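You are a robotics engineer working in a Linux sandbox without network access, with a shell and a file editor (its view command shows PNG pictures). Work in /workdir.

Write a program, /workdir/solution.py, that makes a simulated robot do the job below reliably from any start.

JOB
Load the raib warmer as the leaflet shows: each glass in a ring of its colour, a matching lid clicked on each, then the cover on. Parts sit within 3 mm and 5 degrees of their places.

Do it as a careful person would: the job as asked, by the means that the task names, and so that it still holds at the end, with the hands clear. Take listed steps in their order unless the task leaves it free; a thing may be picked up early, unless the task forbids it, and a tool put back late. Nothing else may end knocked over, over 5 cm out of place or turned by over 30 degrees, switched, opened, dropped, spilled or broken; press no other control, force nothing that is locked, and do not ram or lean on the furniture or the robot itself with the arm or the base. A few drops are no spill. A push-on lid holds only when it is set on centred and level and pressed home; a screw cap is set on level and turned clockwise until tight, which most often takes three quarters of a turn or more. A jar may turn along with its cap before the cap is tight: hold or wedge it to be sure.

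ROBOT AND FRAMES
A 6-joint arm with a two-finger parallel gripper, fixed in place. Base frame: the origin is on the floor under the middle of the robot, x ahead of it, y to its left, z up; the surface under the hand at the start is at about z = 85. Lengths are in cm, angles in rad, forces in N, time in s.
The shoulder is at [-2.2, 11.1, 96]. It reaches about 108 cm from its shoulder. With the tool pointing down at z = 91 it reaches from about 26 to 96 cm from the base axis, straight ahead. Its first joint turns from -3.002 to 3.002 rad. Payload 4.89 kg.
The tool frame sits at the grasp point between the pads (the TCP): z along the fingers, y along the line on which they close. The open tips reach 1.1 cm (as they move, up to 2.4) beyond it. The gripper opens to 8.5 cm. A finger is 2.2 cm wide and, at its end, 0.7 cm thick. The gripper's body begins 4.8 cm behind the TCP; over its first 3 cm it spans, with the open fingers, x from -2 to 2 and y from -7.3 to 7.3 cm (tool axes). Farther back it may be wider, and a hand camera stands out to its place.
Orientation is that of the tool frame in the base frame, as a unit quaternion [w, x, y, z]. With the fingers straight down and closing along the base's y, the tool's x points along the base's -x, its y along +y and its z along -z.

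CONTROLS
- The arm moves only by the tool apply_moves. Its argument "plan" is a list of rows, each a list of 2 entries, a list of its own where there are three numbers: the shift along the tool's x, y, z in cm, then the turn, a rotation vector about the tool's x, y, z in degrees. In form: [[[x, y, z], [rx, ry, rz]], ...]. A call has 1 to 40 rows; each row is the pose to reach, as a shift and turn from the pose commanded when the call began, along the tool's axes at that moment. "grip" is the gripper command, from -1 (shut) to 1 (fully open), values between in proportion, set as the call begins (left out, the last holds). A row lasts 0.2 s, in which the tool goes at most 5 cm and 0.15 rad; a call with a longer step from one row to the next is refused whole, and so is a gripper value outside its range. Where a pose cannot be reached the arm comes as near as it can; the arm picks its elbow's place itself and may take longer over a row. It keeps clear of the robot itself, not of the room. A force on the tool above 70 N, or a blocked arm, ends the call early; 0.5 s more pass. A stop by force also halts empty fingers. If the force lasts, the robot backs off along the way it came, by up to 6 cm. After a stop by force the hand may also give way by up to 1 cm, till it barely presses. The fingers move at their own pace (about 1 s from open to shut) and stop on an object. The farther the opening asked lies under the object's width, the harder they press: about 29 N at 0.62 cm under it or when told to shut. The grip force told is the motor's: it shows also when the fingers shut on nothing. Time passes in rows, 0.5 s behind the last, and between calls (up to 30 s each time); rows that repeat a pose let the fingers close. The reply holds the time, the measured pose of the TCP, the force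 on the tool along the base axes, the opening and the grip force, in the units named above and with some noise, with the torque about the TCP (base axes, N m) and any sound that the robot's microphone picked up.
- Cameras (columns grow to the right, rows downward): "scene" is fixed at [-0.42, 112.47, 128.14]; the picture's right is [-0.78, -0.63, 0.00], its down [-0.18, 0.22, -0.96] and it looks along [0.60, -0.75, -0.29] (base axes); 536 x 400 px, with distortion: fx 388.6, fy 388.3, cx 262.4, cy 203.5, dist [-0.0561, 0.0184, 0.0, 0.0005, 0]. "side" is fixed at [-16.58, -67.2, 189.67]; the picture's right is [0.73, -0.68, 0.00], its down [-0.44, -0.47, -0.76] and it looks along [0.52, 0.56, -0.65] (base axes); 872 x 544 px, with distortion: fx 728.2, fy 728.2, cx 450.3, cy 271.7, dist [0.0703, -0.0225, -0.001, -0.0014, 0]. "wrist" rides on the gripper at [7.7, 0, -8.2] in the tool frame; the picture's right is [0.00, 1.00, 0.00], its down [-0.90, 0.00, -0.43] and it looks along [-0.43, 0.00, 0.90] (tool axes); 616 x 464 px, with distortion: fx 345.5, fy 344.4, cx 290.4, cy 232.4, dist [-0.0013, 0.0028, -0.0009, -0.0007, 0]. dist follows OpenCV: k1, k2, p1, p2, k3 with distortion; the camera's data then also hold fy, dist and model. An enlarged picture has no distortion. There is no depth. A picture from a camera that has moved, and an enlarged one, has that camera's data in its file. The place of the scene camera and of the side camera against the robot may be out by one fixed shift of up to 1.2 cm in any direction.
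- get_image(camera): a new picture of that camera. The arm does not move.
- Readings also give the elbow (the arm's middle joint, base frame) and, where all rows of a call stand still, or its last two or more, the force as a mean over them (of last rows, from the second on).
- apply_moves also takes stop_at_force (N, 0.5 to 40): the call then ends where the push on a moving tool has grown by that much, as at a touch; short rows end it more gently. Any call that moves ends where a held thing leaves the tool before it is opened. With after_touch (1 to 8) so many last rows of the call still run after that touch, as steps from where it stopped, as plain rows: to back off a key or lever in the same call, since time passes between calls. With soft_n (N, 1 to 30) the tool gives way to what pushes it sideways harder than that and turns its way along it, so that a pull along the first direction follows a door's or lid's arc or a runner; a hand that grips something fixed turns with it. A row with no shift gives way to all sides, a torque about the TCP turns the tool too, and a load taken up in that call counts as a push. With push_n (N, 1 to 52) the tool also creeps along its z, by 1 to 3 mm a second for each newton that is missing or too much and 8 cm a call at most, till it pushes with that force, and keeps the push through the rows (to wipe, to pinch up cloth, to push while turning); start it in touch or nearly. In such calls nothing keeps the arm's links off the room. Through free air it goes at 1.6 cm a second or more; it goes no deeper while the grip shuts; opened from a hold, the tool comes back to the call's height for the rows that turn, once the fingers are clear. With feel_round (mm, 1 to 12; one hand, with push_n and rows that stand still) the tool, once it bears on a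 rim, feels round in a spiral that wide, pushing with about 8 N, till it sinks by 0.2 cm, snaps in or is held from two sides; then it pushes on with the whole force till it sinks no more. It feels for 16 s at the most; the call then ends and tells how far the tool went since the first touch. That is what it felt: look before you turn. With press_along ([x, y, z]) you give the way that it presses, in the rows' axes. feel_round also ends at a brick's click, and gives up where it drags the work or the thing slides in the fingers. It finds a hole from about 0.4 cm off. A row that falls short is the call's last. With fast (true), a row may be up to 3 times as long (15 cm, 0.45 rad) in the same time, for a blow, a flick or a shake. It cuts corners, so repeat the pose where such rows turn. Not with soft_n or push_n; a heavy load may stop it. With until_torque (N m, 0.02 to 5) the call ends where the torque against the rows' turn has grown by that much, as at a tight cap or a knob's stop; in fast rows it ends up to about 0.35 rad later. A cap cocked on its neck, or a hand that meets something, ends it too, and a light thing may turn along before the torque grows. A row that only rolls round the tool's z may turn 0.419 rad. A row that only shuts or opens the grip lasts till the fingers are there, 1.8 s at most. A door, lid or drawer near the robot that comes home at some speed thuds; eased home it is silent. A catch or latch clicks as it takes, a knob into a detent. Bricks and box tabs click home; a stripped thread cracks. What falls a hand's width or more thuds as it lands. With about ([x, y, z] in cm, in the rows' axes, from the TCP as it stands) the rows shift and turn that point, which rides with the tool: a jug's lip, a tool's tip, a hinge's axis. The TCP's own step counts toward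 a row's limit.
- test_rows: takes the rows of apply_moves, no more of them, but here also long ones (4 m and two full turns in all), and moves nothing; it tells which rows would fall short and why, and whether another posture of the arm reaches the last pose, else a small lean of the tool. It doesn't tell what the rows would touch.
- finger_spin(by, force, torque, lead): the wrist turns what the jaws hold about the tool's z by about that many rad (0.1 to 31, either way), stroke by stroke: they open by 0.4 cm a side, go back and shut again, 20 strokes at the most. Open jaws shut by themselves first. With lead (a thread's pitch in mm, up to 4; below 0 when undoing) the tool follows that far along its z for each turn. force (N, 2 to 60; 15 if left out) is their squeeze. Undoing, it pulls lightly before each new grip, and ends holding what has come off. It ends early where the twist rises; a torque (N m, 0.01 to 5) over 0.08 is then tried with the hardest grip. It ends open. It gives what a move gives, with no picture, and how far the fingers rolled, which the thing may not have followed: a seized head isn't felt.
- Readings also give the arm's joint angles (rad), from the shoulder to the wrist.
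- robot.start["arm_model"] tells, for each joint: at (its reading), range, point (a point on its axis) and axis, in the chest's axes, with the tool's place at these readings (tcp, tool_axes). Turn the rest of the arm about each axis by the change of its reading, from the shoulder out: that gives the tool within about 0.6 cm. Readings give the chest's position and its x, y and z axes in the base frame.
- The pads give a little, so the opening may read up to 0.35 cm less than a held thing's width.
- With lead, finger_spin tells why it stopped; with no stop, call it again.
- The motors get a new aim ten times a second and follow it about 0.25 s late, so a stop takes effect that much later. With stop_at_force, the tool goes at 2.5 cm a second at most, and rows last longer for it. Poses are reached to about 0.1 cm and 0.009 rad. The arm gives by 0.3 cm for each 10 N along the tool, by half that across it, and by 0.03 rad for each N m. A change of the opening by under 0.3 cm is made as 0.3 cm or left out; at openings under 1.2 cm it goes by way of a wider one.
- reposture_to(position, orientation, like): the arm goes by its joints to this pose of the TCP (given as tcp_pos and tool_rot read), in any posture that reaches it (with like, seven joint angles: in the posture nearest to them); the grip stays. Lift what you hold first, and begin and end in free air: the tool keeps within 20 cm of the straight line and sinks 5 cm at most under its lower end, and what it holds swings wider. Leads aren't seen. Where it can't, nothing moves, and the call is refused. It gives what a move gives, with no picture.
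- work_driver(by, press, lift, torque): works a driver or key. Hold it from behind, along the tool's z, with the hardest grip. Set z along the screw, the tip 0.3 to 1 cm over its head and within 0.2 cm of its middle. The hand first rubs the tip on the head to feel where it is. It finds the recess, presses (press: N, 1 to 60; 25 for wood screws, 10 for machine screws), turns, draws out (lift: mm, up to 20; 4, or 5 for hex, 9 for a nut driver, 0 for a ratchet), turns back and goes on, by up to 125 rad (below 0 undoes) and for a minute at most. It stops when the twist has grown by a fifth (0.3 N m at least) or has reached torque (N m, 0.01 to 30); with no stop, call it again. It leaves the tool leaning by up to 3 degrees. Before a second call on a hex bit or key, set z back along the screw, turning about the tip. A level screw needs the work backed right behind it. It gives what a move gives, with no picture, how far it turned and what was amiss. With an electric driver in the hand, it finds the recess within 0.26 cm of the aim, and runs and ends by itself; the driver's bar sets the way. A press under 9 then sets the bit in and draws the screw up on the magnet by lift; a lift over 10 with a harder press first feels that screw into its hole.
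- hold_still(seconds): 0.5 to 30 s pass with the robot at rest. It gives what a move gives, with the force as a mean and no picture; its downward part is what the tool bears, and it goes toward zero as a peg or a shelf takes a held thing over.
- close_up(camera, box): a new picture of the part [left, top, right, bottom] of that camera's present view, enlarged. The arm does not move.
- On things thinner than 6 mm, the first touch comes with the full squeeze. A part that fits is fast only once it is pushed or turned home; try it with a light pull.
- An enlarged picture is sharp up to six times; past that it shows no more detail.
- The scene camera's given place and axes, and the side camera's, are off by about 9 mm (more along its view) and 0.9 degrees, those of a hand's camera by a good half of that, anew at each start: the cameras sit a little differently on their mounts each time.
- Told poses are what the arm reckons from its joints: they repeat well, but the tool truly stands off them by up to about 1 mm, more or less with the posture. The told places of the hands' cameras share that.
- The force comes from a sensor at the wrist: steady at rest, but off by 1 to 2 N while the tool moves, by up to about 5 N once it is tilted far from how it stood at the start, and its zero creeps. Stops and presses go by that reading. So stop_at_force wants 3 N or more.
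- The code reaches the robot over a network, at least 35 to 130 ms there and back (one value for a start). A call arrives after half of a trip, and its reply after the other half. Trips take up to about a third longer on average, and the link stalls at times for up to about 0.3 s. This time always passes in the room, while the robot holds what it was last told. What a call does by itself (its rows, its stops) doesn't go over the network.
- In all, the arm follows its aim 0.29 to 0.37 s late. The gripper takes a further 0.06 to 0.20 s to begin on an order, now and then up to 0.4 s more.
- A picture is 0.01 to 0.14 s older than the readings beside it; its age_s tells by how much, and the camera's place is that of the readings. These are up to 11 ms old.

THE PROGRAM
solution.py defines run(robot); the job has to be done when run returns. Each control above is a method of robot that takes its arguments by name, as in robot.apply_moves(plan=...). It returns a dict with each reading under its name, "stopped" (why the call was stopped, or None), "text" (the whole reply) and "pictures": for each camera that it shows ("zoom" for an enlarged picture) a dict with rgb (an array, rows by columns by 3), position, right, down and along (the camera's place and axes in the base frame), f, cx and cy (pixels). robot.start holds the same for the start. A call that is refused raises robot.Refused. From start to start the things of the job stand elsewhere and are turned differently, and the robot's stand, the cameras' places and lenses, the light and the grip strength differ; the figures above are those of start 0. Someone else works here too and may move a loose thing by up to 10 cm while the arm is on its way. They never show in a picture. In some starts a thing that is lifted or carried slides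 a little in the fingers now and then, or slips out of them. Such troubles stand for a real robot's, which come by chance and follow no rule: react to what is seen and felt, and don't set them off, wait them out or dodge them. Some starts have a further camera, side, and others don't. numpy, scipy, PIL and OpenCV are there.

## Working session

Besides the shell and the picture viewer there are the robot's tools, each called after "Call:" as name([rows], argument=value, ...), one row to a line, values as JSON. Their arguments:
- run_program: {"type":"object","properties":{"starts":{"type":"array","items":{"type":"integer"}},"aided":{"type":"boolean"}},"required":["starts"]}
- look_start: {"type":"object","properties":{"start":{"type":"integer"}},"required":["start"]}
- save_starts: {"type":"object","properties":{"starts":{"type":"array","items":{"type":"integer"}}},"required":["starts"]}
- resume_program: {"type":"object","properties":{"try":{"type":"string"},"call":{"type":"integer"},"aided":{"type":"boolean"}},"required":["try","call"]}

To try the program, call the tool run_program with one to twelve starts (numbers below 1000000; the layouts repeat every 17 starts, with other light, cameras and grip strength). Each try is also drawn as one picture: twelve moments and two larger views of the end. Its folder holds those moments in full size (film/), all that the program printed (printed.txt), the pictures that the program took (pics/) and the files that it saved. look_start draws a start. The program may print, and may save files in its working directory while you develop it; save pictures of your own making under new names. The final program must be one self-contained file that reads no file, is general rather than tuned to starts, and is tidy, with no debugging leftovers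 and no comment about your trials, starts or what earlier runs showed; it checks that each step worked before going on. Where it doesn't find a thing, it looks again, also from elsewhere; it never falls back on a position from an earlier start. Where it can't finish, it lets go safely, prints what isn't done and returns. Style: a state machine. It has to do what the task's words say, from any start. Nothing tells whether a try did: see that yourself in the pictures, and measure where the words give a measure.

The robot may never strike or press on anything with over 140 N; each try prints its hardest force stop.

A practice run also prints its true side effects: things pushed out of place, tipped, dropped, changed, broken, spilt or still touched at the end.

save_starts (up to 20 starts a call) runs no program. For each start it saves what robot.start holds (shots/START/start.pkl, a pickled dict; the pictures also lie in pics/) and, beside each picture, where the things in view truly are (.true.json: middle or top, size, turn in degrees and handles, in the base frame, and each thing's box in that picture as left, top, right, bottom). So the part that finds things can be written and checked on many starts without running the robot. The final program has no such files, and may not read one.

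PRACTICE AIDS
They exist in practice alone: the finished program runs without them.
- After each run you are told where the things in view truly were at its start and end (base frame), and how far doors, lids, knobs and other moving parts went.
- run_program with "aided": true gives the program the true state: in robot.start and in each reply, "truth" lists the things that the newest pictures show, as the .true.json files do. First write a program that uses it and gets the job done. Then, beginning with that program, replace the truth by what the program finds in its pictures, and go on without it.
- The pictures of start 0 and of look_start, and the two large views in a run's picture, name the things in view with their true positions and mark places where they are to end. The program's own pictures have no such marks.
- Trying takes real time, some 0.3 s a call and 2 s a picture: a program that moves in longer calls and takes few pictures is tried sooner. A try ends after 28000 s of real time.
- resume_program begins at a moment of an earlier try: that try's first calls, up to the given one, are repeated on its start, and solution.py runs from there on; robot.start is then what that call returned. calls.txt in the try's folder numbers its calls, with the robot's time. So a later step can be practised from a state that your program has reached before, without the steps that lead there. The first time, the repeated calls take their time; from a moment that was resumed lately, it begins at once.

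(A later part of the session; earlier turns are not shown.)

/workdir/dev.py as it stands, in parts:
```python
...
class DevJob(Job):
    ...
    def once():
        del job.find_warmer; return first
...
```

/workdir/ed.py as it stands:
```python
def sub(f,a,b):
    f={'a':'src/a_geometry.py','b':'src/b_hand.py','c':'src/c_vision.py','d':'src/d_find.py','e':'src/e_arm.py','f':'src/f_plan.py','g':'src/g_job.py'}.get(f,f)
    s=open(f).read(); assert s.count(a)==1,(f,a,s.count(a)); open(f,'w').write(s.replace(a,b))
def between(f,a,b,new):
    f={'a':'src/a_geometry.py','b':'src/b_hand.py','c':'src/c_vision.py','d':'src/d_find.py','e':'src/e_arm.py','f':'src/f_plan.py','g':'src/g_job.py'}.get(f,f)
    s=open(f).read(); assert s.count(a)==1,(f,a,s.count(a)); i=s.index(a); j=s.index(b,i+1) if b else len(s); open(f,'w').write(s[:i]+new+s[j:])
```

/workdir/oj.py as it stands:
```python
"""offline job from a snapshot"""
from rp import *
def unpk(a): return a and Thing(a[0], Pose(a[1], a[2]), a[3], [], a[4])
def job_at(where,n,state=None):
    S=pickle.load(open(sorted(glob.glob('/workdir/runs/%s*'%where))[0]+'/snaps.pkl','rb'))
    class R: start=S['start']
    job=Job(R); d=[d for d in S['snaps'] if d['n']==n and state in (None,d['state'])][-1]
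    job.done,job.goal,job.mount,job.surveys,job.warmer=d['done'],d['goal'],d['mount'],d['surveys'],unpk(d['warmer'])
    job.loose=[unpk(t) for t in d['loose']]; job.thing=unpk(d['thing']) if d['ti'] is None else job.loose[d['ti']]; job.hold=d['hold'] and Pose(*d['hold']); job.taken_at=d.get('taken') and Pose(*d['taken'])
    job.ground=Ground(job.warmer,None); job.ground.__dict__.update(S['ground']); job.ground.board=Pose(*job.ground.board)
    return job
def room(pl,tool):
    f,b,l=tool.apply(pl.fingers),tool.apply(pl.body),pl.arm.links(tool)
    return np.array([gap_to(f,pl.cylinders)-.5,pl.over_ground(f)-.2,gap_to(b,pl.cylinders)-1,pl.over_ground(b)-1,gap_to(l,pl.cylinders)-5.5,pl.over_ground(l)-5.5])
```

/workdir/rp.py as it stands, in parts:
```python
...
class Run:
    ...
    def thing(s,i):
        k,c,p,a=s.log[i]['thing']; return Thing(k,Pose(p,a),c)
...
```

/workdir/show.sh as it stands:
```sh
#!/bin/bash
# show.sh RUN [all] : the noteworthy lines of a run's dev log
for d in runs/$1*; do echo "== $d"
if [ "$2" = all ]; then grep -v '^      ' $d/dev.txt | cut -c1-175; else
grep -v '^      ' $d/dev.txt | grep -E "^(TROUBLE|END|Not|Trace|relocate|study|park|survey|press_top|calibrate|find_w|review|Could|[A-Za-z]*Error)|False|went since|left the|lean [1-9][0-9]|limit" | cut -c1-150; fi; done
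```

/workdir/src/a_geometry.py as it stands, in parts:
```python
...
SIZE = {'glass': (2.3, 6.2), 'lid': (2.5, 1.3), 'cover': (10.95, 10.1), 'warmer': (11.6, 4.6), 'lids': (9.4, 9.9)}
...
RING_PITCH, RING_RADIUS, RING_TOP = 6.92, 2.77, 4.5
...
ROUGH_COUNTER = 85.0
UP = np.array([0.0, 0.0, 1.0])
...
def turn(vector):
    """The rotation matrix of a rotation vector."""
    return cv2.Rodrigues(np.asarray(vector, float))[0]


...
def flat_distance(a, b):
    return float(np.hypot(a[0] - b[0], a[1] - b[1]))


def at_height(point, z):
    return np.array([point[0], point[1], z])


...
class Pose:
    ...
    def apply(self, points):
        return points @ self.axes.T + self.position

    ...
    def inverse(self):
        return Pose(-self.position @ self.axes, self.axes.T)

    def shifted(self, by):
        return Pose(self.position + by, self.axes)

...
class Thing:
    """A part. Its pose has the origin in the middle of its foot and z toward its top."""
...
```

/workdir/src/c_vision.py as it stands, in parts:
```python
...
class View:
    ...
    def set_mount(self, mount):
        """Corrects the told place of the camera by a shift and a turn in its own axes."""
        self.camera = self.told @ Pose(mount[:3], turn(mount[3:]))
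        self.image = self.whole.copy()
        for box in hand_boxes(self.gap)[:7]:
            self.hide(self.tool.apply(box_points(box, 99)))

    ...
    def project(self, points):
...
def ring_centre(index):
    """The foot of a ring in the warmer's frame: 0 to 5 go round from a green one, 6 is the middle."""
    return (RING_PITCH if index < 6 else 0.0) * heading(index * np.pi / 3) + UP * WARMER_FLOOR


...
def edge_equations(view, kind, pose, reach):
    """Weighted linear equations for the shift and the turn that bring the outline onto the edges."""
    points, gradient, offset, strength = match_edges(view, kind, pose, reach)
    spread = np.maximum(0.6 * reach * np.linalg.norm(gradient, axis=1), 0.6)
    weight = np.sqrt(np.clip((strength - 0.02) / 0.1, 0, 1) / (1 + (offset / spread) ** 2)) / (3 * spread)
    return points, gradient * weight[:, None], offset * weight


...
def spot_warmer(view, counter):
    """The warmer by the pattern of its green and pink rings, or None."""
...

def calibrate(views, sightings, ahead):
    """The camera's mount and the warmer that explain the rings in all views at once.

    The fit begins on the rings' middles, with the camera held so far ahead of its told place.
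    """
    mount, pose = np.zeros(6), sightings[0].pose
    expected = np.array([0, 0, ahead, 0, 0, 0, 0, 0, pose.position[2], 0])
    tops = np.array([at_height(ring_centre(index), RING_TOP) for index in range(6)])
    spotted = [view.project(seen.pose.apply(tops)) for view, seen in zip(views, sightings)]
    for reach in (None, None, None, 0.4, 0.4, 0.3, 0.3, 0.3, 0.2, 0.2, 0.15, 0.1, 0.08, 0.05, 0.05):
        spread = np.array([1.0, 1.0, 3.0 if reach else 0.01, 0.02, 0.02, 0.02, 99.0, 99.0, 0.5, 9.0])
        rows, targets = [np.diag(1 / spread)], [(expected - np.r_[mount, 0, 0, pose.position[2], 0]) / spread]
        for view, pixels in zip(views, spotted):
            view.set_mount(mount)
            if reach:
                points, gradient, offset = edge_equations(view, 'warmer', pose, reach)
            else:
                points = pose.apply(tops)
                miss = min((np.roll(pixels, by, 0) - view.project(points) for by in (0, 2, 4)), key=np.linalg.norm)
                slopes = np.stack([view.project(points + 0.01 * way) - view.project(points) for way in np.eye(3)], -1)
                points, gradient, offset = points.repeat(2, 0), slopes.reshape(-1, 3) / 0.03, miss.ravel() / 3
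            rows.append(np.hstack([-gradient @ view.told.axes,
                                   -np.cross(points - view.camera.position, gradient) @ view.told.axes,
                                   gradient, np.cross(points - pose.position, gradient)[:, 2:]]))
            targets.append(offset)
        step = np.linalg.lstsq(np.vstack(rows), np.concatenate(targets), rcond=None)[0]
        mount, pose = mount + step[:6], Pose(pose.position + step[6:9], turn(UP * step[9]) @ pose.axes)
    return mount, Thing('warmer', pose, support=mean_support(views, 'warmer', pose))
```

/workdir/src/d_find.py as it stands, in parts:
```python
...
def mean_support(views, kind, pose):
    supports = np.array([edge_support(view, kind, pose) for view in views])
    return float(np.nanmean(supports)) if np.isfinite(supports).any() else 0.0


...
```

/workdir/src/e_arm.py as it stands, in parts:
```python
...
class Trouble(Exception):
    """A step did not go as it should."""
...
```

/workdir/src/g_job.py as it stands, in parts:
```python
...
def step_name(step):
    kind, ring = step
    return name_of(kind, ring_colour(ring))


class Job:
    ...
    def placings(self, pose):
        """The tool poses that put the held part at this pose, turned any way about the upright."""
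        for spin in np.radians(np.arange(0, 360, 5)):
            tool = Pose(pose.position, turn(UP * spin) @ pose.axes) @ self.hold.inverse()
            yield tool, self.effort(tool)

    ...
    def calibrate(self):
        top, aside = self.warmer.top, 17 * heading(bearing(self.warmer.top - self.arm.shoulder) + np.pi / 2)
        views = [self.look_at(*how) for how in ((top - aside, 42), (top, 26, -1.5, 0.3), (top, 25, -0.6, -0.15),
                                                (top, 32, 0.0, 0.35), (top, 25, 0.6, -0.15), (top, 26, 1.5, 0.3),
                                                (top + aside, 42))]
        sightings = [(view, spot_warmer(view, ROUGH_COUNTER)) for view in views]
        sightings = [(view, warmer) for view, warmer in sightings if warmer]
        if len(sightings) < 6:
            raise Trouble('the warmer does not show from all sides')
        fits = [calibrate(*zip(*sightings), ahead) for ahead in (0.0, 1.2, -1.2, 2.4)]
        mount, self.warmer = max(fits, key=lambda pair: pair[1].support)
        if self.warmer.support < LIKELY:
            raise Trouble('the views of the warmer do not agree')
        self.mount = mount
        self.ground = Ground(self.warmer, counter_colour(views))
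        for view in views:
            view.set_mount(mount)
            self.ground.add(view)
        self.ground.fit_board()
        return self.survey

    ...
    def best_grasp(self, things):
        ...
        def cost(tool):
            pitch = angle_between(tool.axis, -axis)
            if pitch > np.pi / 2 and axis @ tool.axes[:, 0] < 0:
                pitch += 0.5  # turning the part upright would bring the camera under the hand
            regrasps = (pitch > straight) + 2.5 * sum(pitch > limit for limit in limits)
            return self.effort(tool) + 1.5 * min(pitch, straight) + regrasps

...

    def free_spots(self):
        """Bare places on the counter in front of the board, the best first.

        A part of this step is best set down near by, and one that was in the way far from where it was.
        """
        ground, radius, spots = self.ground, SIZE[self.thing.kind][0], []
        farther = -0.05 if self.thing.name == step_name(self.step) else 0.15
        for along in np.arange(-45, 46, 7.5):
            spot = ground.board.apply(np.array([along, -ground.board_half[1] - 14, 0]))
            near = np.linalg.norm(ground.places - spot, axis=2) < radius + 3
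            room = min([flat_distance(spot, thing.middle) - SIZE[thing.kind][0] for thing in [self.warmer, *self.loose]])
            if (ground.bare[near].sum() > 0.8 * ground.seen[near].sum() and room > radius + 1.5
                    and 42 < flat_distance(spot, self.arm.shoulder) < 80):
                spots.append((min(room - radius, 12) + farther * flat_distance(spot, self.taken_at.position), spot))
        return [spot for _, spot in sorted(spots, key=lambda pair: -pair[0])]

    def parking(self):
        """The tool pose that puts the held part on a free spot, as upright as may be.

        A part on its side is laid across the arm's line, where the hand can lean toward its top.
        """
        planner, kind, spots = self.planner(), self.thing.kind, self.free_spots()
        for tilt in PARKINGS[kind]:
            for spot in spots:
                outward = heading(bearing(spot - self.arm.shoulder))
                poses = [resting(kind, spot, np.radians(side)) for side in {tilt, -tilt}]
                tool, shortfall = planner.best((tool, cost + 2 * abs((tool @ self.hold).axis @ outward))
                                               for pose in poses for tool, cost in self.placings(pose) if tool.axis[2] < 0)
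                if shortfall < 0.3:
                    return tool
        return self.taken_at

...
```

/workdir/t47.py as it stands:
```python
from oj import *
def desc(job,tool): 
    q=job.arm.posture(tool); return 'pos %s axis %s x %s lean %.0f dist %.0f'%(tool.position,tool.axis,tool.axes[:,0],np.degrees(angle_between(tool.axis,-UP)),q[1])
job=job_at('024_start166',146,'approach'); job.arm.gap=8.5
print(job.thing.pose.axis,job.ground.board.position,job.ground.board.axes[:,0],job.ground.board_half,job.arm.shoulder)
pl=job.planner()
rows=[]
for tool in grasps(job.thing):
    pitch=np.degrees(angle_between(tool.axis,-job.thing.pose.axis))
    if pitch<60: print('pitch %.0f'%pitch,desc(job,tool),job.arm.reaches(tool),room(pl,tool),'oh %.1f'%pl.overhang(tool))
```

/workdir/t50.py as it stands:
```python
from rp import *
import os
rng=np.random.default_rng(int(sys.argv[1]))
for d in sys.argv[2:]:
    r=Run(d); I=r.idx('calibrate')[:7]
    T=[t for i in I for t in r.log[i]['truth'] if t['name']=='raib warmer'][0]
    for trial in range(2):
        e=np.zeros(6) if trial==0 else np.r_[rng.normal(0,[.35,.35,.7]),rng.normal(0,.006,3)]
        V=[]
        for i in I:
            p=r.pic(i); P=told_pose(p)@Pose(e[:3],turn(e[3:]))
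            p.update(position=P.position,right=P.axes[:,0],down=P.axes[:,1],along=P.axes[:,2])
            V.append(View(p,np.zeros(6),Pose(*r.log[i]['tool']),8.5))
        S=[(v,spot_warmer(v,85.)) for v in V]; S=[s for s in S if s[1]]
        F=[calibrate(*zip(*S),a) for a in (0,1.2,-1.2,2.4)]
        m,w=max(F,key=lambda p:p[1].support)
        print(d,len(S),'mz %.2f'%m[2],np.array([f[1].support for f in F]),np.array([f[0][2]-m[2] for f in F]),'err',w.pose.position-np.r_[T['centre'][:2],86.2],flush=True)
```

```bash
cd /workdir && cat > e1.py <<'EOF'
from ed import *
between('c','def calibrate(views, sightings, ahead):',None,'''def ring_tops(pose):
    return pose.apply(np.array([at_height(ring_centre(index), RING_TOP) for index in range(6)]))


def calibrate(views, spotted, pose, ahead):
    """The camera's mount and the warmer that explain the rings in all views at once.

    The fit begins on the pixels at which rings were spotted, with the camera held so far ahead of its told place.
    """
    mount, expected = np.zeros(6), np.array([0, 0, ahead, 0, 0, 0, 0, 0, pose.position[2], 0])
    for reach in (None, None, None, 0.4, 0.4, 0.3, 0.3, 0.3, 0.2, 0.2, 0.15, 0.1, 0.08, 0.05, 0.05):
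        spread = np.array([1.0, 1.0, 3.0 if reach else 0.01, 0.02, 0.02, 0.02, 99.0, 99.0, 0.5, 9.0])
        rows, targets = [np.diag(1 / spread)], [(expected - np.r_[mount, 0, 0, pose.position[2], 0]) / spread]
        for view in views if reach else spotted:
            view.set_mount(mount)
            if reach:
                points, gradient, offset = edge_equations(view, 'warmer', pose, reach)
            else:
                points = ring_tops(pose)
                miss = min((np.roll(spotted[view], by, 0) - view.project(points) for by in (0, 2, 4)), key=np.linalg.norm)
                slopes = np.stack([view.project(points + 0.01 * way) - view.project(points) for way in np.eye(3)], -1)
                points, gradient, offset = points.repeat(2, 0), slopes.reshape(-1, 3) / 0.03, miss.ravel() / 3
            rows.append(np.hstack([-gradient @ view.told.axes,
                                   -np.cross(points - view.camera.position, gradient) @ view.told.axes,
                                   gradient, np.cross(points - pose.position, gradient)[:, 2:]]))
            targets.append(offset)
        step = np.linalg.lstsq(np.vstack(rows), np.concatenate(targets), rcond=None)[0]
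        mount, pose = mount + step[:6], Pose(pose.position + step[6:9], turn(UP * step[9]) @ pose.axes)
    return mount, Thing('warmer', pose, support=mean_support(views, 'warmer', pose))
''')
between('g','        sightings = [(view, spot_warmer(view, ROUGH_COUNTER)) for view in views]','        mount, self.warmer = max(fits','''        sightings = {view: spot_warmer(view, ROUGH_COUNTER) for view in views}
        spotted = {view: view.project(ring_tops(warmer.pose)) for view, warmer in sightings.items() if warmer}
        if len(spotted) < 4:
            raise Trouble('the warmer does not show from enough sides')
        fits = [calibrate(views, spotted, self.warmer.pose, ahead) for ahead in (0.0, 1.2, -1.2, 2.4)]
''')
sub('t50.py',"F=[calibrate(*zip(*S),a) for a in (0,1.2,-1.2,2.4)]","P={v:v.project(ring_tops(w.pose)) for v,w in S}; F=[calibrate(V,P,S[0][1].pose,a) for a in (0,1.2,-1.2,2.4)]")
sub('t50.py',"e=np.zeros(6) if trial==0 else np.r_[rng.normal(0,[.35,.35,.7]),rng.normal(0,.006,3)]","e=np.r_[rng.normal(0,[.5,.5,1.0]),rng.normal(0,.008,3)]")
EOF
python3 e1.py
(python3 t50.py 3 $(ls runs | grep -E "^(024|018)" | awk 'NR%2') > o1.txt &  python3 t50.py 4 $(ls runs | grep -E "^(024|018)" | awk 'NR%2==0') > o2.txt; wait); cat o1.txt o2.txt
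```

```text
018_start138 7 mz -0.11 [0.83 0.83 0.83 0.83] [-0. -0. -0.  0.] err [-0.06  0.08 -0.  ]
018_start138 7 mz 1.17 [0.83 0.83 0.75 0.83] [-0.    0.   -0.08  0.  ] err [-0.06  0.08 -0.  ]
018_start140 7 mz 0.76 [0.84 0.83 0.84 0.84] [0. 0. 0. 0.] err [-0.11  0.25 -0.02]
018_start140 7 mz -0.32 [0.84 0.83 0.84 0.84] [-0. -0. -0.  0.] err [-0.11  0.25 -0.02]
018_start142 7 mz -1.57 [0.82 0.82 0.82 0.82] [0. 0. 0. 0.] err [ 0.11 -0.12  0.06]
018_start142 7 mz -0.51 [0.82 0.82 0.82 0.82] [-0.  0. -0.  0.] err [ 0.11 -0.12  0.06]
018_start145 7 mz 0.70 [0.81 0.81 0.81 0.81] [ 0.  0. -0.  0.] err [ 0.05 -0.    0.07]
018_start145 7 mz -0.28 [0.81 0.81 0.81 0.81] [0. 0. 0. 0.] err [ 0.05 -0.    0.07]
018_start147 7 mz 0.22 [0.81 0.81 0.81 0.81] [-0. -0. -0.  0.] err [0.05 0.01 0.05]
018_start147 7 mz -0.20 [0.81 0.81 0.81 0.81] [-0. -0. -0.  0.] err [0.05 0.01 0.05]
018_start150 7 mz 2.23 [0.42 0.79 0.29 0.79] [-0.56  0.   -1.11  0.01] err [-0.06  0.05  0.13]
018_start150 7 mz 2.83 [0.3  0.32 0.26 0.37] [-0.65 -0.34 -1.28  0.  ] err [0.01 0.02 0.1 ]
024_start155 7 mz 0.24 [0.82 0.82 0.82 0.82] [-0. -0. -0.  0.] err [-0.1   0.08  0.04]
024_start155 7 mz -1.09 [0.82 0.82 0.82 0.82] [ 0. -0.  0.  0.] err [-0.1   0.08  0.04]
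024_start157 7 mz 1.44 [0.82 0.82 0.74 0.83] [-0.   -0.   -0.07  0.  ] err [0.08 0.13 0.12]
024_start157 7 mz 0.42 [0.82 0.82 0.82 0.82] [0. 0. 0. 0.] err [0.08 0.13 0.13]
024_start159 7 mz 0.80 [0.82 0.82 0.81 0.82] [-0.    0.   -0.03 -0.  ] err [-0.04  0.16  0.13]
024_start159 7 mz 2.34 [0.33 0.43 0.31 0.82] [-1.22 -0.62 -1.21  0.  ] err [-0.04  0.16  0.13]
024_start161 7 mz -1.69 [0.85 0.85 0.85 0.85] [0. 0. 0. 0.] err [-0.02  0.18  0.01]
024_start161 7 mz 2.08 [0.41 0.85 0.34 0.85] [-0.58 -0.01 -1.19  0.  ] err [-0.02  0.18  0.01]
024_start163 7 mz -0.36 [0.78 0.78 0.78 0.78] [ 0.  0. -0.  0.] err [-0.16  0.08  0.01]
024_start163 6 mz -2.09 [0.78 0.78 0.78 0.78] [-0.  0. -0.  0.] err [-0.16  0.08  0.01]
024_start166 6 mz -1.73 [0.75 0.75 0.75 0.75] [0. 0. 0. 0.] err [ 0.06 -0.11  0.03]
024_start166 7 mz 0.70 [0.75 0.75 0.75 0.75] [0. 0. 0. 0.] err [ 0.06 -0.11  0.03]
018_start139 7 mz -0.76 [0.78 0.78 0.78 0.78] [-0. -0. -0.  0.] err [0.   0.11 0.05]
018_start139 7 mz 2.52 [0.42 0.44 0.3  0.78] [-0.65 -0.24 -1.42  0.  ] err [0.   0.11 0.05]
018_start141 7 mz 1.83 [0.62 0.79 0.39 0.79] [-0.1   0.   -0.67  0.  ] err [0.04 0.06 0.05]
018_start141 7 mz 0.99 [0.79 0.79 0.79 0.79] [-0.   -0.   -0.01  0.  ] err [0.04 0.06 0.05]
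018_start143 7 mz 0.20 [0.82 0.82 0.82 0.82] [0. 0. 0. 0.] err [ 0.01  0.1  -0.01]
018_start143 7 mz 1.68 [0.82 0.82 0.5  0.82] [-0.01 -0.   -0.21  0.  ] err [ 0.01  0.1  -0.01]
018_start146 7 mz 1.53 [0.74 0.77 0.36 0.77] [-0.04  0.   -0.75  0.  ] err [-0.04 -0.07  0.14]
018_start146 7 mz 1.53 [0.76 0.77 0.46 0.77] [-0.02  0.   -0.5  -0.  ] err [-0.04 -0.07  0.14]
018_start149 7 mz -0.65 [0.82 0.82 0.82 0.82] [-0.  0. -0.  0.] err [-0.1  -0.03  0.02]
018_start149 7 mz 0.37 [0.82 0.82 0.82 0.82] [-0.  0. -0.  0.] err [-0.1  -0.03  0.02]
018_start151 7 mz -0.43 [0.82 0.82 0.82 0.82] [0. 0. 0. 0.] err [-0.14 -0.04  0.09]
018_start151 7 mz 1.39 [0.82 0.82 0.44 0.82] [-0.02  0.   -0.5   0.  ] err [-0.14 -0.04  0.09]
024_start156 7 mz 0.61 [0.73 0.73 0.73 0.73] [0. 0. 0. 0.] err [0.05 0.13 0.08]
024_start156 7 mz 1.26 [0.73 0.73 0.72 0.73] [-0.    0.   -0.01 -0.  ] err [0.05 0.13 0.07]
024_start158 7 mz -0.64 [0.84 0.84 0.84 0.84] [0. 0. 0. 0.] err [ 0.12 -0.09  0.12]
024_start158 7 mz -1.23 [0.84 0.84 0.84 0.84] [-0.  0. -0.  0.] err [ 0.12 -0.09  0.12]
024_start160 7 mz -0.26 [0.86 0.86 0.86 0.86] [-0. -0. -0.  0.] err [-0.07 -0.02  0.03]
024_start160 7 mz -0.11 [0.86 0.86 0.86 0.86] [ 0.  0. -0.  0.] err [-0.07 -0.02  0.03]
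024_start162 7 mz -0.31 [0.81 0.81 0.81 0.81] [-0.  0. -0.  0.] err [-0.    0.05 -0.02]
024_start162 7 mz -0.34 [0.81 0.81 0.81 0.81] [-0.  0. -0.  0.] err [-0.    0.05 -0.02]
024_start164 7 mz -0.65 [0.84 0.85 0.85 0.85] [-0. -0. -0.  0.] err [0.04 0.01 0.07]
024_start164 7 mz -2.28 [0.85 0.85 0.85 0.85] [ 0.  0. -0.  0.] err [0.04 0.01 0.07]
024_start167 7 mz -0.03 [0.77 0.77 0.77 0.77] [0. 0. 0. 0.] err [-0.13  0.05  0.04]
024_start167 7 mz 1.70 [0.76 0.77 0.44 0.77] [-0.01 -0.   -0.26  0.  ] err [-0.13  0.05  0.04]
```

```bash
cd /workdir && python3 - <<'EOF'
from ed import *
sub('g','for ahead in (0.0, 1.2, -1.2, 2.4)]','for ahead in (0.0, 1.5, 3.0)]')
EOF
./show.sh 024_start166 | head -50; python3 t47.py
```

```text
== runs/024_start166
find_warmer [0] 0.1s 
calibrate [2] 1.0s [-0.02 -0.02 -0.22] [-0.37 -0.19  0.  ] s0.75 err [ 0.06 -0.11  0.03] tilt 0/0
survey [16] 14.4s 
   ~ 53 [77.31 25.36 94.65] F [-0.1, 1.2, 0.8] gap 4.59 ['the tool went since the first touch: [-0.16, 0.04, -1.11]', 'stopped in row 2: it sank and b
grip [60] 0.2s gap 4.59 lean 15 pitch 15 roll -17
   ~ 67 [ 83.57  -6.51 101.56] F [-1.0, 0.5, 1.6] gap 0.17 ['stopped in row 6: the held thing left the tool; the commande']
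TROUBLE in aim call 67 the arm was stopped (stopped in row 6: the held thing left the tool; the commanded pose is now the measured one)
pink glass: the arm was stopped (stopped in row 6: the held thing left the tool; the commanded pose is now the measured one)
relocate [69] 9.2s 
grip [79] 0.3s gap 4.59 lean 15 pitch 15 roll 17
study [111] 0.4s pink glass [91.25 -7.72 87.14] err [ 0.15 -0.22 -0.16] tilt 90/90
grip [124] 0.1s gap 4.52 lean 16 pitch 105 roll -16
park [130] 0.7s tilt 90 lean 16
study [139] 0.3s pink glass [ 44.19 -21.65  87.14] err [-0.01 -0.15 -0.16] tilt 91/90
park [155] 0.2s tilt 90 lean 5
study [162] 0.3s pink glass [ 44.2  -21.69  87.34] err [ 0.   -0.09  0.04] tilt 91/90
park [178] 0.3s tilt 90 lean 5
study [185] 0.4s pink glass [ 44.21 -21.73  87.2 ] err [ 0.01 -0.13 -0.1 ] tilt 90/90
park [201] 0.2s tilt 90 lean 6
study [208] 0.3s pink glass [ 44.13 -21.82  87.32] err [ 0.03 -0.12  0.02] tilt 91/90
park [224] 0.3s tilt 90 lean 5
study [231] 0.4s pink glass [ 44.24 -21.41  87.22] err [ 0.04 -0.11 -0.08] tilt 90/90
park [247] 0.3s tilt 90 lean 5
study [254] 0.4s pink glass [ 44.34 -21.37  87.14] err [ 0.04 -0.07 -0.16] tilt 90/90
park [270] 0.2s tilt 90 lean 6
study [277] 0.4s pink glass [ 44.18 -21.76  87.33] err [-0.02 -0.16  0.03] tilt 91/90
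park [293] 0.3s tilt 90 lean 5
study [300] 0.3s pink glass [ 44.21 -21.82  87.18] err [ 0.01 -0.12 -0.12] tilt 90/90
TROUBLE in park call 316 it cannot be taken so that it fits its place
TROUBLE in park call 323 it cannot be taken so that it fits its place
TROUBLE in park call 323 it cannot be taken so that it fits its place
TROUBLE in park call 329 it cannot be taken so that it fits its place
TROUBLE in park call 329 it cannot be taken so that it fits its place
TROUBLE in park call 335 it cannot be taken so that it fits its place
TROUBLE in park call 335 it cannot be taken so that it fits its place
TROUBLE in park call 341 it cannot be taken so that it fits its place
Not done: the pink glass is not in its place.
Not done: the green glass is not in its place.
Not done: the green glass is not in its place.
Not done: the green glass is not in its place.
Not done: the white lid is not in its place.
Not done: the pink lid is not in its place.
Not done: the pink lid is not in its place.
Not done: the pink lid is not in its place.
Not done: the green lid is not in its place.
Not done: the green lid is not in its place.
Not done: the green lid is not in its place.
Not done: the cover is not in its place.
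END done 3 calls 349 clock 725.4
[-0.35 -0.94 -0.01] [74.01 26.28 85.03] [ 0. -1.  0.] [47.12 11.88] [ 6.    0.   95.99]
pitch 60 pos [ 43.76 -22.78  87.95] axis [ 0.18  0.48 -0.86] x [0.31 0.81 0.51] lean 31 dist 37 True [ 0.1   0.5   0.65  4.24  8.3  11.2 ] oh 5.9
pitch 60 pos [ 43.63 -22.73  87.94] axis [ 0.32  0.42 -0.85] x [0.22 0.84 0.5 ] lean 32 dist 33 True [ 0.1  -0.12  0.65  2.99  8.3  10.98] oh 5.2
pitch 60 pos [ 43.89 -22.83  87.94] axis [ 0.04  0.53 -0.85] x [0.39 0.77 0.5 ] lean 32 dist 41 True [ 0.1  -0.12  0.65  2.99  8.3  10.98] oh 6.8
pitch 55 pos [ 43.72 -22.88  87.9 ] axis [ 0.21  0.54 -0.81] x [0.29 0.76 0.58] lean 36 dist 38 True [ 0.1   0.47  0.59  3.86  8.23 10.39] oh 7.1
pitch 55 pos [ 43.6  -22.83  87.89] axis [ 0.34  0.49 -0.8 ] x [0.2  0.8  0.57] lean 37 dist 34 True [ 0.1  -0.16  0.59  2.62  8.23 10.18] oh 6.2
pitch 55 pos [ 43.85 -22.93  87.89] axis [ 0.07  0.59 -0.8 ] x [0.38 0.73 0.57] lean 37 dist 42 True [ 0.1  -0.16  0.59  2.62  8.23 10.18] oh 8.0
pitch 50 pos [ 43.69 -22.97  87.85] axis [ 0.23  0.61 -0.76] x [0.27 0.71 0.65] lean 41 dist 39 True [0.1  0.44 0.62 3.46 8.21 9.48] oh 8.3
pitch 50 pos [ 43.57 -22.93  87.84] axis [ 0.35  0.56 -0.75] x [0.16 0.75 0.64] lean 42 dist 36 True [ 0.1  -0.18  0.62  2.23  8.21  9.28] oh 7.5
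pitch 50 pos [ 43.8  -23.02  87.84] axis [ 0.11  0.66 -0.75] x [0.37 0.67 0.64] lean 42 dist 43 True [ 0.1  -0.18  0.62  2.23  8.21  9.28] oh 9.1
pitch 45 pos [ 43.65 -23.06  87.8 ] axis [ 0.25  0.67 -0.7 ] x [0.25 0.65 0.71] lean 46 dist 40 True [0.1  0.43 0.71 3.05 8.22 8.47] oh 9.4
pitch 45 pos [ 43.55 -23.02  87.79] axis [ 0.37  0.62 -0.69] x [0.13 0.7  0.7 ] lean 46 dist 37 True [ 0.1  -0.19  0.71  1.82  8.22  8.29] oh 8.7
pitch 45 pos [ 43.76 -23.1   87.79] axis [ 0.14  0.71 -0.69] x [0.36 0.61 0.7 ] lean 46 dist 44 True [ 0.1  -0.19  0.71  1.82  8.22  8.29] oh 10.2
pitch 40 pos [ 43.62 -23.15  87.73] axis [ 0.27  0.72 -0.64] x [0.23 0.59 0.77] lean 51 dist 42 True [0.1  0.43 0.66 2.21 8.26 7.37] oh 10.4
pitch 40 pos [ 43.52 -23.11  87.73] axis [ 0.38  0.68 -0.63] x [0.1  0.64 0.76] lean 51 dist 39 True [ 0.1  -0.19  0.66  1.4   8.26  7.21] oh 9.8
pitch 40 pos [ 43.72 -23.18  87.73] axis [ 0.17  0.76 -0.63] x [0.35 0.55 0.76] lean 51 dist 45 True [ 0.1  -0.19  0.66  1.4   8.26  7.21] oh 11.1
pitch 35 pos [ 43.59 -23.22  87.67] axis [ 0.29  0.77 -0.57] x [0.2  0.53 0.82] lean 56 dist 43 True [0.1  0.44 0.69 1.32 8.34 6.19] oh 11.4
pitch 35 pos [ 43.5  -23.19  87.66] axis [ 0.39  0.74 -0.56] x [0.07 0.58 0.81] lean 56 dist 41 True [ 0.1  -0.18  0.69  0.96  8.34  6.04] oh 10.8
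pitch 35 pos [ 43.68 -23.26  87.66] axis [ 0.2   0.81 -0.56] x [0.33 0.48 0.81] lean 56 dist 46 True [ 0.1  -0.18  0.69  0.96  8.34  6.04] oh 12.0
pitch 30 pos [ 43.56 -23.3   87.6 ] axis [ 0.31  0.81 -0.49] x [0.17 0.46 0.87] lean 61 dist 45 True [0.1  0.46 0.81 0.43 8.45 4.94] oh 12.2
pitch 30 pos [ 43.49 -23.27  87.59] axis [ 0.39  0.78 -0.48] x [0.03 0.51 0.86] lean 61 dist 43 True [ 0.1  -0.16  0.81  0.13  8.45  4.81] oh 11.7
pitch 30 pos [ 43.64 -23.33  87.59] axis [ 0.23  0.85 -0.48] x [0.31 0.41 0.86] lean 61 dist 47 True [ 0.1  -0.16  0.81  0.13  8.45  4.81] oh 12.7
pitch 25 pos [ 43.54 -23.37  87.52] axis [ 0.32  0.85 -0.41] x [0.15 0.39 0.91] lean 66 dist 46 True [ 0.1   0.5   0.98 -0.46  8.59  3.62] oh 13.0
pitch 25 pos [ 43.47 -23.34  87.52] axis [ 0.39  0.83 -0.41] x [-0.    0.44  0.9 ] lean 66 dist 45 True [ 0.1  -0.12  0.98 -0.75  8.59  3.51] oh 12.6
pitch 25 pos [ 43.6  -23.39  87.52] axis [ 0.25  0.88 -0.41] x [0.29 0.33 0.9 ] lean 66 dist 48 True [ 0.1  -0.12  0.98 -0.75  8.59  3.51] oh 13.4
pitch 25 pos [ 43.6  -23.39  87.52] axis [ 0.25  0.88 -0.41] x [-0.29 -0.33 -0.9 ] lean 66 dist 48 True [ 0.1  -0.12  0.98 -4.6   8.59  3.51] oh 13.4
pitch 25 pos [ 43.54 -23.37  87.52] axis [ 0.32  0.85 -0.41] x [-0.15 -0.39 -0.91] lean 66 dist 46 True [ 0.1   0.5   0.98 -4.26  8.59  3.62] oh 13.5
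pitch 25 pos [ 43.47 -23.34  87.52] axis [ 0.39  0.83 -0.41] x [ 0.   -0.44 -0.9 ] lean 66 dist 45 True [ 0.1  -0.12  0.98 -4.6   8.59  3.51] oh 13.6
pitch 30 pos [ 43.64 -23.33  87.59] axis [ 0.23  0.85 -0.48] x [-0.31 -0.41 -0.86] lean 61 dist 47 True [ 0.1  -0.16  0.81 -3.6   8.45  4.81] oh 13.3
pitch 30 pos [ 43.56 -23.3   87.6 ] axis [ 0.31  0.81 -0.49] x [-0.17 -0.46 -0.87] lean 61 dist 45 True [ 0.1   0.46  0.81 -3.25  8.45  4.94] oh 13.3
pitch 30 pos [ 43.49 -23.27  87.59] axis [ 0.39  0.78 -0.48] x [-0.03 -0.51 -0.86] lean 61 dist 43 True [ 0.1  -0.16  0.81 -3.6   8.45  4.81] oh 13.3
pitch 35 pos [ 43.68 -23.26  87.66] axis [ 0.2   0.81 -0.56] x [-0.33 -0.48 -0.81] lean 56 dist 46 True [ 0.1  -0.18  0.69 -2.57  8.34  6.04] oh 13.1
pitch 35 pos [ 43.59 -23.22  87.67] axis [ 0.29  0.77 -0.57] x [-0.2  -0.53 -0.82] lean 56 dist 43 True [ 0.1   0.44  0.69 -2.2   8.34  6.19] oh 13.0
pitch 35 pos [ 43.5  -23.19  87.66] axis [ 0.39  0.74 -0.56] x [-0.07 -0.58 -0.81] lean 56 dist 41 True [ 0.1  -0.18  0.69 -2.57  8.34  6.04] oh 12.9
pitch 40 pos [ 43.72 -23.18  87.73] axis [ 0.17  0.76 -0.63] x [-0.35 -0.55 -0.76] lean 51 dist 45 True [ 0.1  -0.19  0.66 -1.52  8.26  7.21] oh 12.8
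pitch 40 pos [ 43.62 -23.15  87.73] axis [ 0.27  0.72 -0.64] x [-0.23 -0.59 -0.77] lean 51 dist 42 True [ 0.1   0.43  0.66 -1.13  8.26  7.37] oh 12.6
pitch 40 pos [ 43.52 -23.11  87.73] axis [ 0.38  0.68 -0.63] x [-0.1  -0.64 -0.76] lean 51 dist 39 True [ 0.1  -0.19  0.66 -1.52  8.26  7.21] oh 12.4
pitch 45 pos [ 43.76 -23.1   87.79] axis [ 0.14  0.71 -0.69] x [-0.36 -0.61 -0.7 ] lean 46 dist 44 True [ 0.1  -0.19  0.71 -0.45  8.22  8.29] oh 12.3
pitch 45 pos [ 43.65 -23.06  87.8 ] axis [ 0.25  0.67 -0.7 ] x [-0.25 -0.65 -0.71] lean 46 dist 40 True [ 0.1   0.43  0.71 -0.04  8.22  8.47] oh 12.1
pitch 45 pos [ 43.55 -23.02  87.79] axis [ 0.37  0.62 -0.69] x [-0.13 -0.7  -0.7 ] lean 46 dist 37 True [ 0.1  -0.19  0.71 -0.45  8.22  8.29] oh 11.8
pitch 50 pos [ 43.8  -23.02  87.84] axis [ 0.11  0.66 -0.75] x [-0.37 -0.67 -0.64] lean 42 dist 43 True [ 0.1  -0.18  0.62  0.64  8.21  9.28] oh 11.8
pitch 50 pos [ 43.69 -22.97  87.85] axis [ 0.23  0.61 -0.76] x [-0.27 -0.71 -0.65] lean 41 dist 39 True [0.1  0.44 0.62 1.05 8.21 9.48] oh 11.4
pitch 50 pos [ 43.57 -22.93  87.84] axis [ 0.35  0.56 -0.75] x [-0.16 -0.75 -0.64] lean 42 dist 36 True [ 0.1  -0.18  0.62  0.64  8.21  9.28] oh 11.1
pitch 55 pos [ 43.85 -22.93  87.89] axis [ 0.07  0.59 -0.8 ] x [-0.38 -0.73 -0.57] lean 37 dist 42 True [ 0.1  -0.16  0.59  1.72  8.23 10.18] oh 11.1
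pitch 55 pos [ 43.72 -22.88  87.9 ] axis [ 0.21  0.54 -0.81] x [-0.29 -0.76 -0.58] lean 36 dist 38 True [ 0.1   0.47  0.59  2.15  8.23 10.39] oh 10.7
pitch 55 pos [ 43.6  -22.83  87.89] axis [ 0.34  0.49 -0.8 ] x [-0.2  -0.8  -0.57] lean 37 dist 34 True [ 0.1  -0.16  0.59  1.72  8.23 10.18] oh 10.3
pitch 60 pos [ 43.89 -22.83  87.94] axis [ 0.04  0.53 -0.85] x [-0.39 -0.77 -0.5 ] lean 32 dist 41 True [ 0.1  -0.12  0.65  2.79  8.3  10.98] oh 10.4
pitch 60 pos [ 43.76 -22.78  87.95] axis [ 0.18  0.48 -0.86] x [-0.31 -0.81 -0.51] lean 31 dist 37 True [ 0.1   0.5   0.65  3.24  8.3  11.2 ] oh 9.9
pitch 60 pos [ 43.63 -22.73  87.94] axis [ 0.32  0.42 -0.85] x [-0.22 -0.84 -0.5 ] lean 32 dist 33 True [ 0.1  -0.12  0.65  2.79  8.3  10.98] oh 9.4
```

```bash
cd /workdir && cat > e1.py <<'EOF'
from ed import *
sub('g','''        """The tool poses that put the held part at this pose, turned any way about the upright."""
        for spin in np.radians(np.arange(0, 360, 5)):
            tool = Pose(pose.position, turn(UP * spin) @ pose.axes) @ self.hold.inverse()
''','''        """The tool poses that put the held part at this pose, turned any way about the upright through its middle."""
        middle = replace(self.thing, pose=pose).middle
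        for spin in np.radians(np.arange(0, 360, 5)):
            tool = Pose(middle, turn(UP * spin)) @ pose.shifted(-middle) @ self.hold.inverse()
''')
between('g','    def free_spots(self):','    def parking(self):','''    def free_spots(self):
        """Bare places on the counter in front of the board, the best first.

        A part of this step is best set down near where it was, and one that was in the way far from there.
        Toward the board's ends the hand has less room to take it again.
        """
        ground, radius, spots = self.ground, SIZE[self.thing.kind][0], []
        farther = -0.05 if self.thing.name == step_name(self.step) else 0.15
        for along in np.arange(-45, 46, 7.5):
            spot = ground.board.apply(np.array([along, -ground.board_half[1] - 14, 0]))
            near = np.linalg.norm(ground.places - spot, axis=2) < radius + 3
            room = min([flat_distance(spot, thing.middle) - SIZE[thing.kind][0] for thing in [self.warmer, *self.loose]])
            way = flat_distance(spot, self.taken_at.position)
            cramped = max(abs(along) - ground.board_half[0] + 25, 0)
            if (ground.bare[near].sum() > 0.8 * ground.seen[near].sum() and room > radius + 1.5
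                    and 42 < flat_distance(spot, self.arm.shoulder) < 80):
                spots.append((min(room - radius, 12) + farther * way - 2 * (way < 5) - 0.4 * cramped, spot))
        return [spot for _, spot in sorted(spots, key=lambda pair: -pair[0])]

''')
sub('g','regrasps = (pitch > straight) + 2.5 * sum(pitch > limit for limit in limits)','regrasps = (pitch > straight) + (2.5 + 0.4 * self.moves) * sum(pitch > limit for limit in limits)')
EOF
python3 e1.py; ./show.sh 024_start161 | head -70; grep -n "" runs/024_start161/dev.txt | sed -n '/TROUBLE/,+60p' | head -120 | cut -c1-170
```

```text
== runs/024_start161
find_warmer [0] 0.1s 
calibrate [2] 0.9s [-0.03 -0.39 -0.21] [ 0.22 -0.45 -0.17] s0.84 err [-0.02  0.18  0.01] tilt 0/0
survey [16] 9.2s 
grip [59] 0.2s gap 4.6 lean 10 pitch 10 roll -31
grip [76] 0.3s gap 4.6 lean 10 pitch 10 roll -16
   ~ 121 [64.13 18.53 94.6 ] F [-0.5, 0.4, -0.5] gap 4.6 ['the tool went since the first touch: [0.02, -0.04, -1.02]', 'stopped in row 2: it sank and 
study [143] 0.4s green glass [ 81.51 -32.76  87.11] err [ 0.01  0.14 -0.19] tilt 90/90
grip [156] 0.1s gap 4.56 lean 14 pitch 100 roll -37
park [162] 0.7s tilt 90 lean 10
study [171] 0.4s green glass [ 33.32 -35.27  87.23] err [ 0.02  0.13 -0.07] tilt 90/90
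grip [181] 0.2s gap 4.56 lean 41 pitch 50 roll 33
park [187] 0.5s tilt 0 lean 49
   ~ 225 [64.53 12.14 98.14] F [-2.9, -6.8, 8.7] gap 4.96 ['the tool went since the first touch: [0.34, 0.36, 0.1]']
TROUBLE in set_in call 225 it bears on the rim
   ~ 236 [64.04 11.35 97.42] F [-0.1, -0.3, 1.4] gap 4.96 ['the tool went since the first touch: [-0.06, -0.1, -0.46]', 'stopped in row 2: it sank and
TROUBLE in set_in call 236 it bears on the rim
park [237] 0.5s tilt 0 lean 19
survey [245] 5.7s 
study [269] 0.4s white lid [52.43 10.88 88.58] err [ 14.43 -45.92   2.98] tilt 83/0
relocate [277] 5.9s 
study [285] 0.4s white lid [52.64 11.3  87.6 ] err [ 14.64 -45.5    2.  ] tilt 86/0
relocate [293] 6.2s 
study [301] 0.4s white lid [52.67 12.76 87.47] err [ 14.67 -44.04   1.87] tilt 87/0
relocate [309] 16.0s 
study [317] 0.4s white lid [52.71 12.78 87.27] err [ 14.71 -44.02   1.67] tilt 87/0
relocate [325] 14.8s 
study [333] 0.4s white lid [52.58 10.55 86.91] err [ 14.58 -46.25   1.31] tilt 82/0
relocate [341] 15.9s 
study [349] 0.4s white lid [54.11 12.   91.96] err [ 16.11 -44.8    6.36] tilt 9/0
relocate [357] 21.0s 
study [365] 0.4s white lid [52.77  9.84 86.99] err [ 14.77 -46.96   1.39] tilt 88/0
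relocate [373] 17.2s 
study [381] 0.4s white lid [52.64  9.02 87.91] err [ 14.64 -47.78   2.31] tilt 88/0
TROUBLE in relocate call 389 it is not where it was seen
survey [397] 4.9s 
study [520] 0.4s green lid [ 53.29 -21.9   86.72] err [-0.01  0.2  -0.08] tilt 1/0
   ~ 542 [58.27  8.29 97.02] F [2.0, -0.2, 7.7] gap 5.04 ['the tool went since the first touch: [0.05, -0.02, -0.07]']
press_top [547] 0.0s 
   there False s0.48 moved [0. 0. 0.] err [-0.08  0.1   0.06] tilt 0/0
relocate [563] 0.4s 
   ~ 585 [70.08  8.17 97.26] F [5.4, -0.5, 6.7] gap 5.0 ['the tool went since the first touch: [-0.19, -0.17, -0.28]']
END done 15 calls 610 clock 1310.9
135:TROUBLE in set_in call 225 it bears on the rim
136:white lid: it bears on the rim
137:recover [225] 0.0s 
138:   warmer True s0.69 moved [0.02 0.03 0.  ] err [0.   0.11 0.01] tilt 0/0
139:follow_warmer [226] 0.5s 
140:   hold s0.77 change [ 0.04 -0.   -0.07] 7.8 err [-0.03 -0.11  0.27] tilt 8/5
141:aim [231] 0.2s goal [64.17 11.64 94.81] glass err [-0.03  0.04  0.01] tilt 0/0
142:   ~ 235 [64.07 11.46 97.95] F [0.8, 0.6, -0.6] gap 4.96 ['stopped in row 5: ']
143:   ~ 236 [64.04 11.35 97.42] F [-0.1, -0.3, 1.4] gap 4.96 ['the tool went since the first touch: [-0.06, -0.1, -0.46]', 'stopped in row 2: it sank and bears again, or
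144:TROUBLE in set_in call 236 it bears on the rim
145:white lid: it bears on the rim
146:recover [236] 0.0s 
147:   hold s0.77 change [ 0.02  0.   -0.08] 9.6 err [ 0.01 -0.16  0.24] tilt 10/8
148:   ~ 242 [37.85 56.2  87.35] F [0.6, 0.8, -0.9] gap 4.96 ['stopped in row 8: ']
149:park [237] 0.5s tilt 0 lean 19
150:survey [245] 5.7s 
151:      green lid s0.95 [ 53.32 -21.96  86.86] tilt 0
152:      green lid s0.95 [55.99 -5.84 86.86] tilt 0
153:      pink lid s0.94 [ 55.99 -13.79  86.7 ] tilt 1
154:      pink lid s0.91 [62.3  61.71 85.66] tilt 0
155:      green lid s0.89 [66.22 52.44 86.86] tilt 0
156:      pink lid s0.88 [ 59.7  -29.8   86.86] tilt 0
157:      cover s0.75 [64.14 37.14 91.26] tilt 0
158:      white lid s0.74 [52.43 10.88 88.58] tilt 83
159:study [269] 0.4s white lid [52.43 10.88 88.58] err [ 14.43 -45.92   2.98] tilt 83/0
160:relocate [277] 5.9s 
161:      green lid s0.97 [55.93 -5.74 86.86] tilt 0
162:      green lid s0.95 [ 53.32 -21.96  86.86] tilt 0
163:      pink lid s0.94 [ 55.99 -13.79  86.7 ] tilt 1
164:      pink lid s0.91 [62.3  61.71 85.66] tilt 0
165:      green lid s0.89 [66.22 52.44 86.86] tilt 0
166:      pink lid s0.88 [ 59.7  -29.8   86.86] tilt 0
167:      cover s0.75 [64.14 37.14 91.26] tilt 0
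168:      white lid s0.61 [52.64 11.3  87.6 ] tilt 86
169:study [285] 0.4s white lid [52.64 11.3  87.6 ] err [ 14.64 -45.5    2.  ] tilt 86/0
170:relocate [293] 6.2s 
171:      green lid s0.96 [55.93 -5.74 86.86] tilt 0
172:      green lid s0.95 [ 53.32 -21.96  86.86] tilt 0
173:      pink lid s0.94 [ 55.99 -13.79  86.7 ] tilt 1
174:      pink lid s0.91 [62.3  61.71 85.66] tilt 0
175:      green lid s0.89 [66.22 52.44 86.86] tilt 0
176:      pink lid s0.88 [ 59.7  -29.8   86.86] tilt 0
177:      cover s0.75 [64.14 37.14 91.26] tilt 0
178:      white lid s0.61 [52.67 12.76 87.47] tilt 87
179:study [301] 0.4s white lid [52.67 12.76 87.47] err [ 14.67 -44.04   1.87] tilt 87/0
180:relocate [309] 16.0s 
181:      green lid s0.96 [55.92 -5.71 86.86] tilt 0
182:      green lid s0.95 [ 53.32 -21.96  86.86] tilt 0
183:      pink lid s0.94 [ 55.99 -13.79  86.7 ] tilt 1
184:      pink lid s0.91 [62.3  61.71 85.66] tilt 0
185:      green lid s0.89 [66.22 52.44 86.86] tilt 0
186:      pink lid s0.88 [ 59.7  -29.8   86.86] tilt 0
187:      cover s0.75 [64.14 37.14 91.26] tilt 0
188:      white lid s0.60 [52.71 12.78 87.27] tilt 87
189:study [317] 0.4s white lid [52.71 12.78 87.27] err [ 14.71 -44.02   1.67] tilt 87/0
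190:relocate [325] 14.8s 
191:      green lid s0.96 [55.92 -5.74 86.86] tilt 0
192:      green lid s0.95 [ 53.32 -21.96  86.86] tilt 0
193:      pink lid s0.94 [ 55.99 -13.79  86.7 ] tilt 1
194:      pink lid s0.91 [62.3  61.71 85.66] tilt 0
195:      green lid s0.89 [66.22 52.44 86.86] tilt 0
230:TROUBLE in relocate call 389 it is not where it was seen
231:white lid: it is not where it was seen
232:recover [389] 0.0s 
233:   warmer True s0.77 moved [-0.02  0.    0.  ] err [-0.02  0.12  0.01] tilt 0/0
234:follow_warmer [392] 0.2s 
235:survey [397] 4.9s 
236:      green lid s0.97 [55.94 -5.81 86.86] tilt 0
237:      pink lid s0.96 [ 55.93 -13.78  86.86] tilt 0
238:      green lid s0.95 [ 53.27 -21.85  86.86] tilt 0
239:      green lid s0.94 [66.18 52.48 86.86] tilt 0
240:      pink lid s0.92 [62.21 61.75 85.66] tilt 0
241:      pink lid s0.91 [ 59.66 -29.72  86.86] tilt 0
242:      white lid s0.84 [37.97 56.97 85.66] tilt 0
243:      cover s0.71 [64.11 37.15 91.26] tilt 0
244:   there True s0.92 moved [ 0.04 -0.06 -0.  ] err [0.01 0.11 0.06] tilt 0/0
245:approach [422] 0.3s white lid [38.01 56.91 85.66] err [0.01 0.11 0.06] tilt 0/0
246:   ~ 428 [38.04 56.88 87.41] F [0.2, 0.3, -0.7] gap 6.29 []
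247:   there True s0.84 moved [-0.   -0.04 -0.  ] err [0.01 0.07 0.06] tilt 0/0
248:grip [425] 0.2s gap 5.0 lean 5 pitch 5 roll -32
249:   hold s0.73 change [-0.1   0.   -0.23] 0.7 err [ 0.17  0.11 -0.25] tilt 1/1
250:aim [431] 0.3s goal [64.17 11.72 94.81] glass err [-0.03  0.12  0.01] tilt 0/0
251:   ~ 436 [64.2  11.66 96.94] F [1.0, 0.4, 0.8] gap 5.0 ['stopped in row 12:']
252:set_in [434] 0.0s 
253:   ~ 437 [64.21 11.65 96.78] F [0.8, -0.2, 0.3] gap 5.0 ['heard: snap', 'stopped in row 11:']
254:press_held [436] 0.0s 
255:   inspect s0.82 off [-0.09  0.05  0.03] err [-0.01  0.17 -0.01] tilt 1/0
256:check [441] 0.0s 
257:   there True s0.95 moved [ 0.01 -0.07 -0.  ] err [-0.07  0.15  0.06] tilt 0/0
258:approach [443] 0.1s pink lid [ 55.93 -13.85  86.86] err [-0.07  0.15  0.06] tilt 0/0
259:   ~ 448 [ 55.94 -13.86  88.52] F [0.2, 0.4, 0.0] gap 6.33 []
260:   there True s0.90 moved [-0.02 -0.03 -0.  ] err [-0.08  0.12  0.05] tilt 0/0
261:grip [445] 0.1s gap 5.0 lean 0 pitch 0 roll -60
262:   hold s0.67 change [-0.02 -0.    0.02] 0.5 err [ 0.02 -0.04 -0.01] tilt 0/0
263:aim [451] 0.2s goal [58.15 15.21 94.81] glass err [-0.05  0.11  0.01] tilt 0/0
264:   ~ 455 [58.15 15.15 97.26] F [0.7, 0.2, 0.3] gap 5.0 ['stopped in row 11:']
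265:set_in [453] 0.0s 
266:   ~ 456 [58.22 15.13 96.59] F [-0.6, -1.6, 17.6] gap 4.96 ['heard: snap']
267:press_held [455] 0.0s 
268:   inspect s0.88 off [ 0.04 -0.08  0.03] err [-0.08  0.09 -0.01] tilt 1/0
269:check [460] 0.0s 
270:   there True s0.95 moved [ 0.08 -0.01 -0.  ] err [-0.01  0.14  0.06] tilt 0/0
271:approach [462] 0.2s pink lid [62.29 61.74 85.66] err [-0.01  0.14  0.06] tilt 0/0
272:   ~ 467 [62.39 61.74 87.4 ] F [1.1, 0.0, -0.1] gap 6.33 []
273:   there True s0.98 moved [ 0.01 -0.06 -0.  ] err [-0.    0.08  0.06] tilt 0/0
274:grip [464] 0.1s gap 5.04 lean 5 pitch 5 roll -43
275:   hold s0.80 change [-0.1   0.    0.28] 1.0 err [ 0.22  0.28 -0.28] tilt 1/1
276:aim [470] 0.3s goal [64.12  4.87 94.81] glass err [0.02 0.17 0.01] tilt 0/0
277:   ~ 474 [64.18  4.86 97.37] F [0.2, 0.1, 0.2] gap 5.04 ['stopped in row 12:']
278:set_in [472] 0.0s 
279:   ~ 475 [64.17  4.86 97.25] F [0.9, 0.0, 0.2] gap 5.04 ['heard: snap', 'stopped in row 11:']
280:press_held [474] 0.0s 
281:   inspect s0.86 off [0.11 0.   0.08] err [-0.01  0.08  0.05] tilt 2/0
282:check [479] 0.0s 
283:   there True s0.92 moved [-0.   -0.11 -0.  ] err [-0.04  0.17  0.06] tilt 0/0
284:approach [481] 0.1s pink lid [ 59.66 -29.83  86.86] err [-0.04  0.17  0.06] tilt 0/0
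285:   ~ 486 [ 59.62 -29.8   88.58] F [0.9, 0.1, -0.4] gap 6.33 []
286:   there True s0.93 moved [ 0.01 -0.03 -0.  ] err [-0.04  0.14  0.05] tilt 0/0
287:grip [483] 0.1s gap 5.04 lean 0 pitch 0 roll -82
288:   ~ 491 [ 73.36  17.37 100.34] F [0.7, -0.4, -0.2] gap 4.96 []
```

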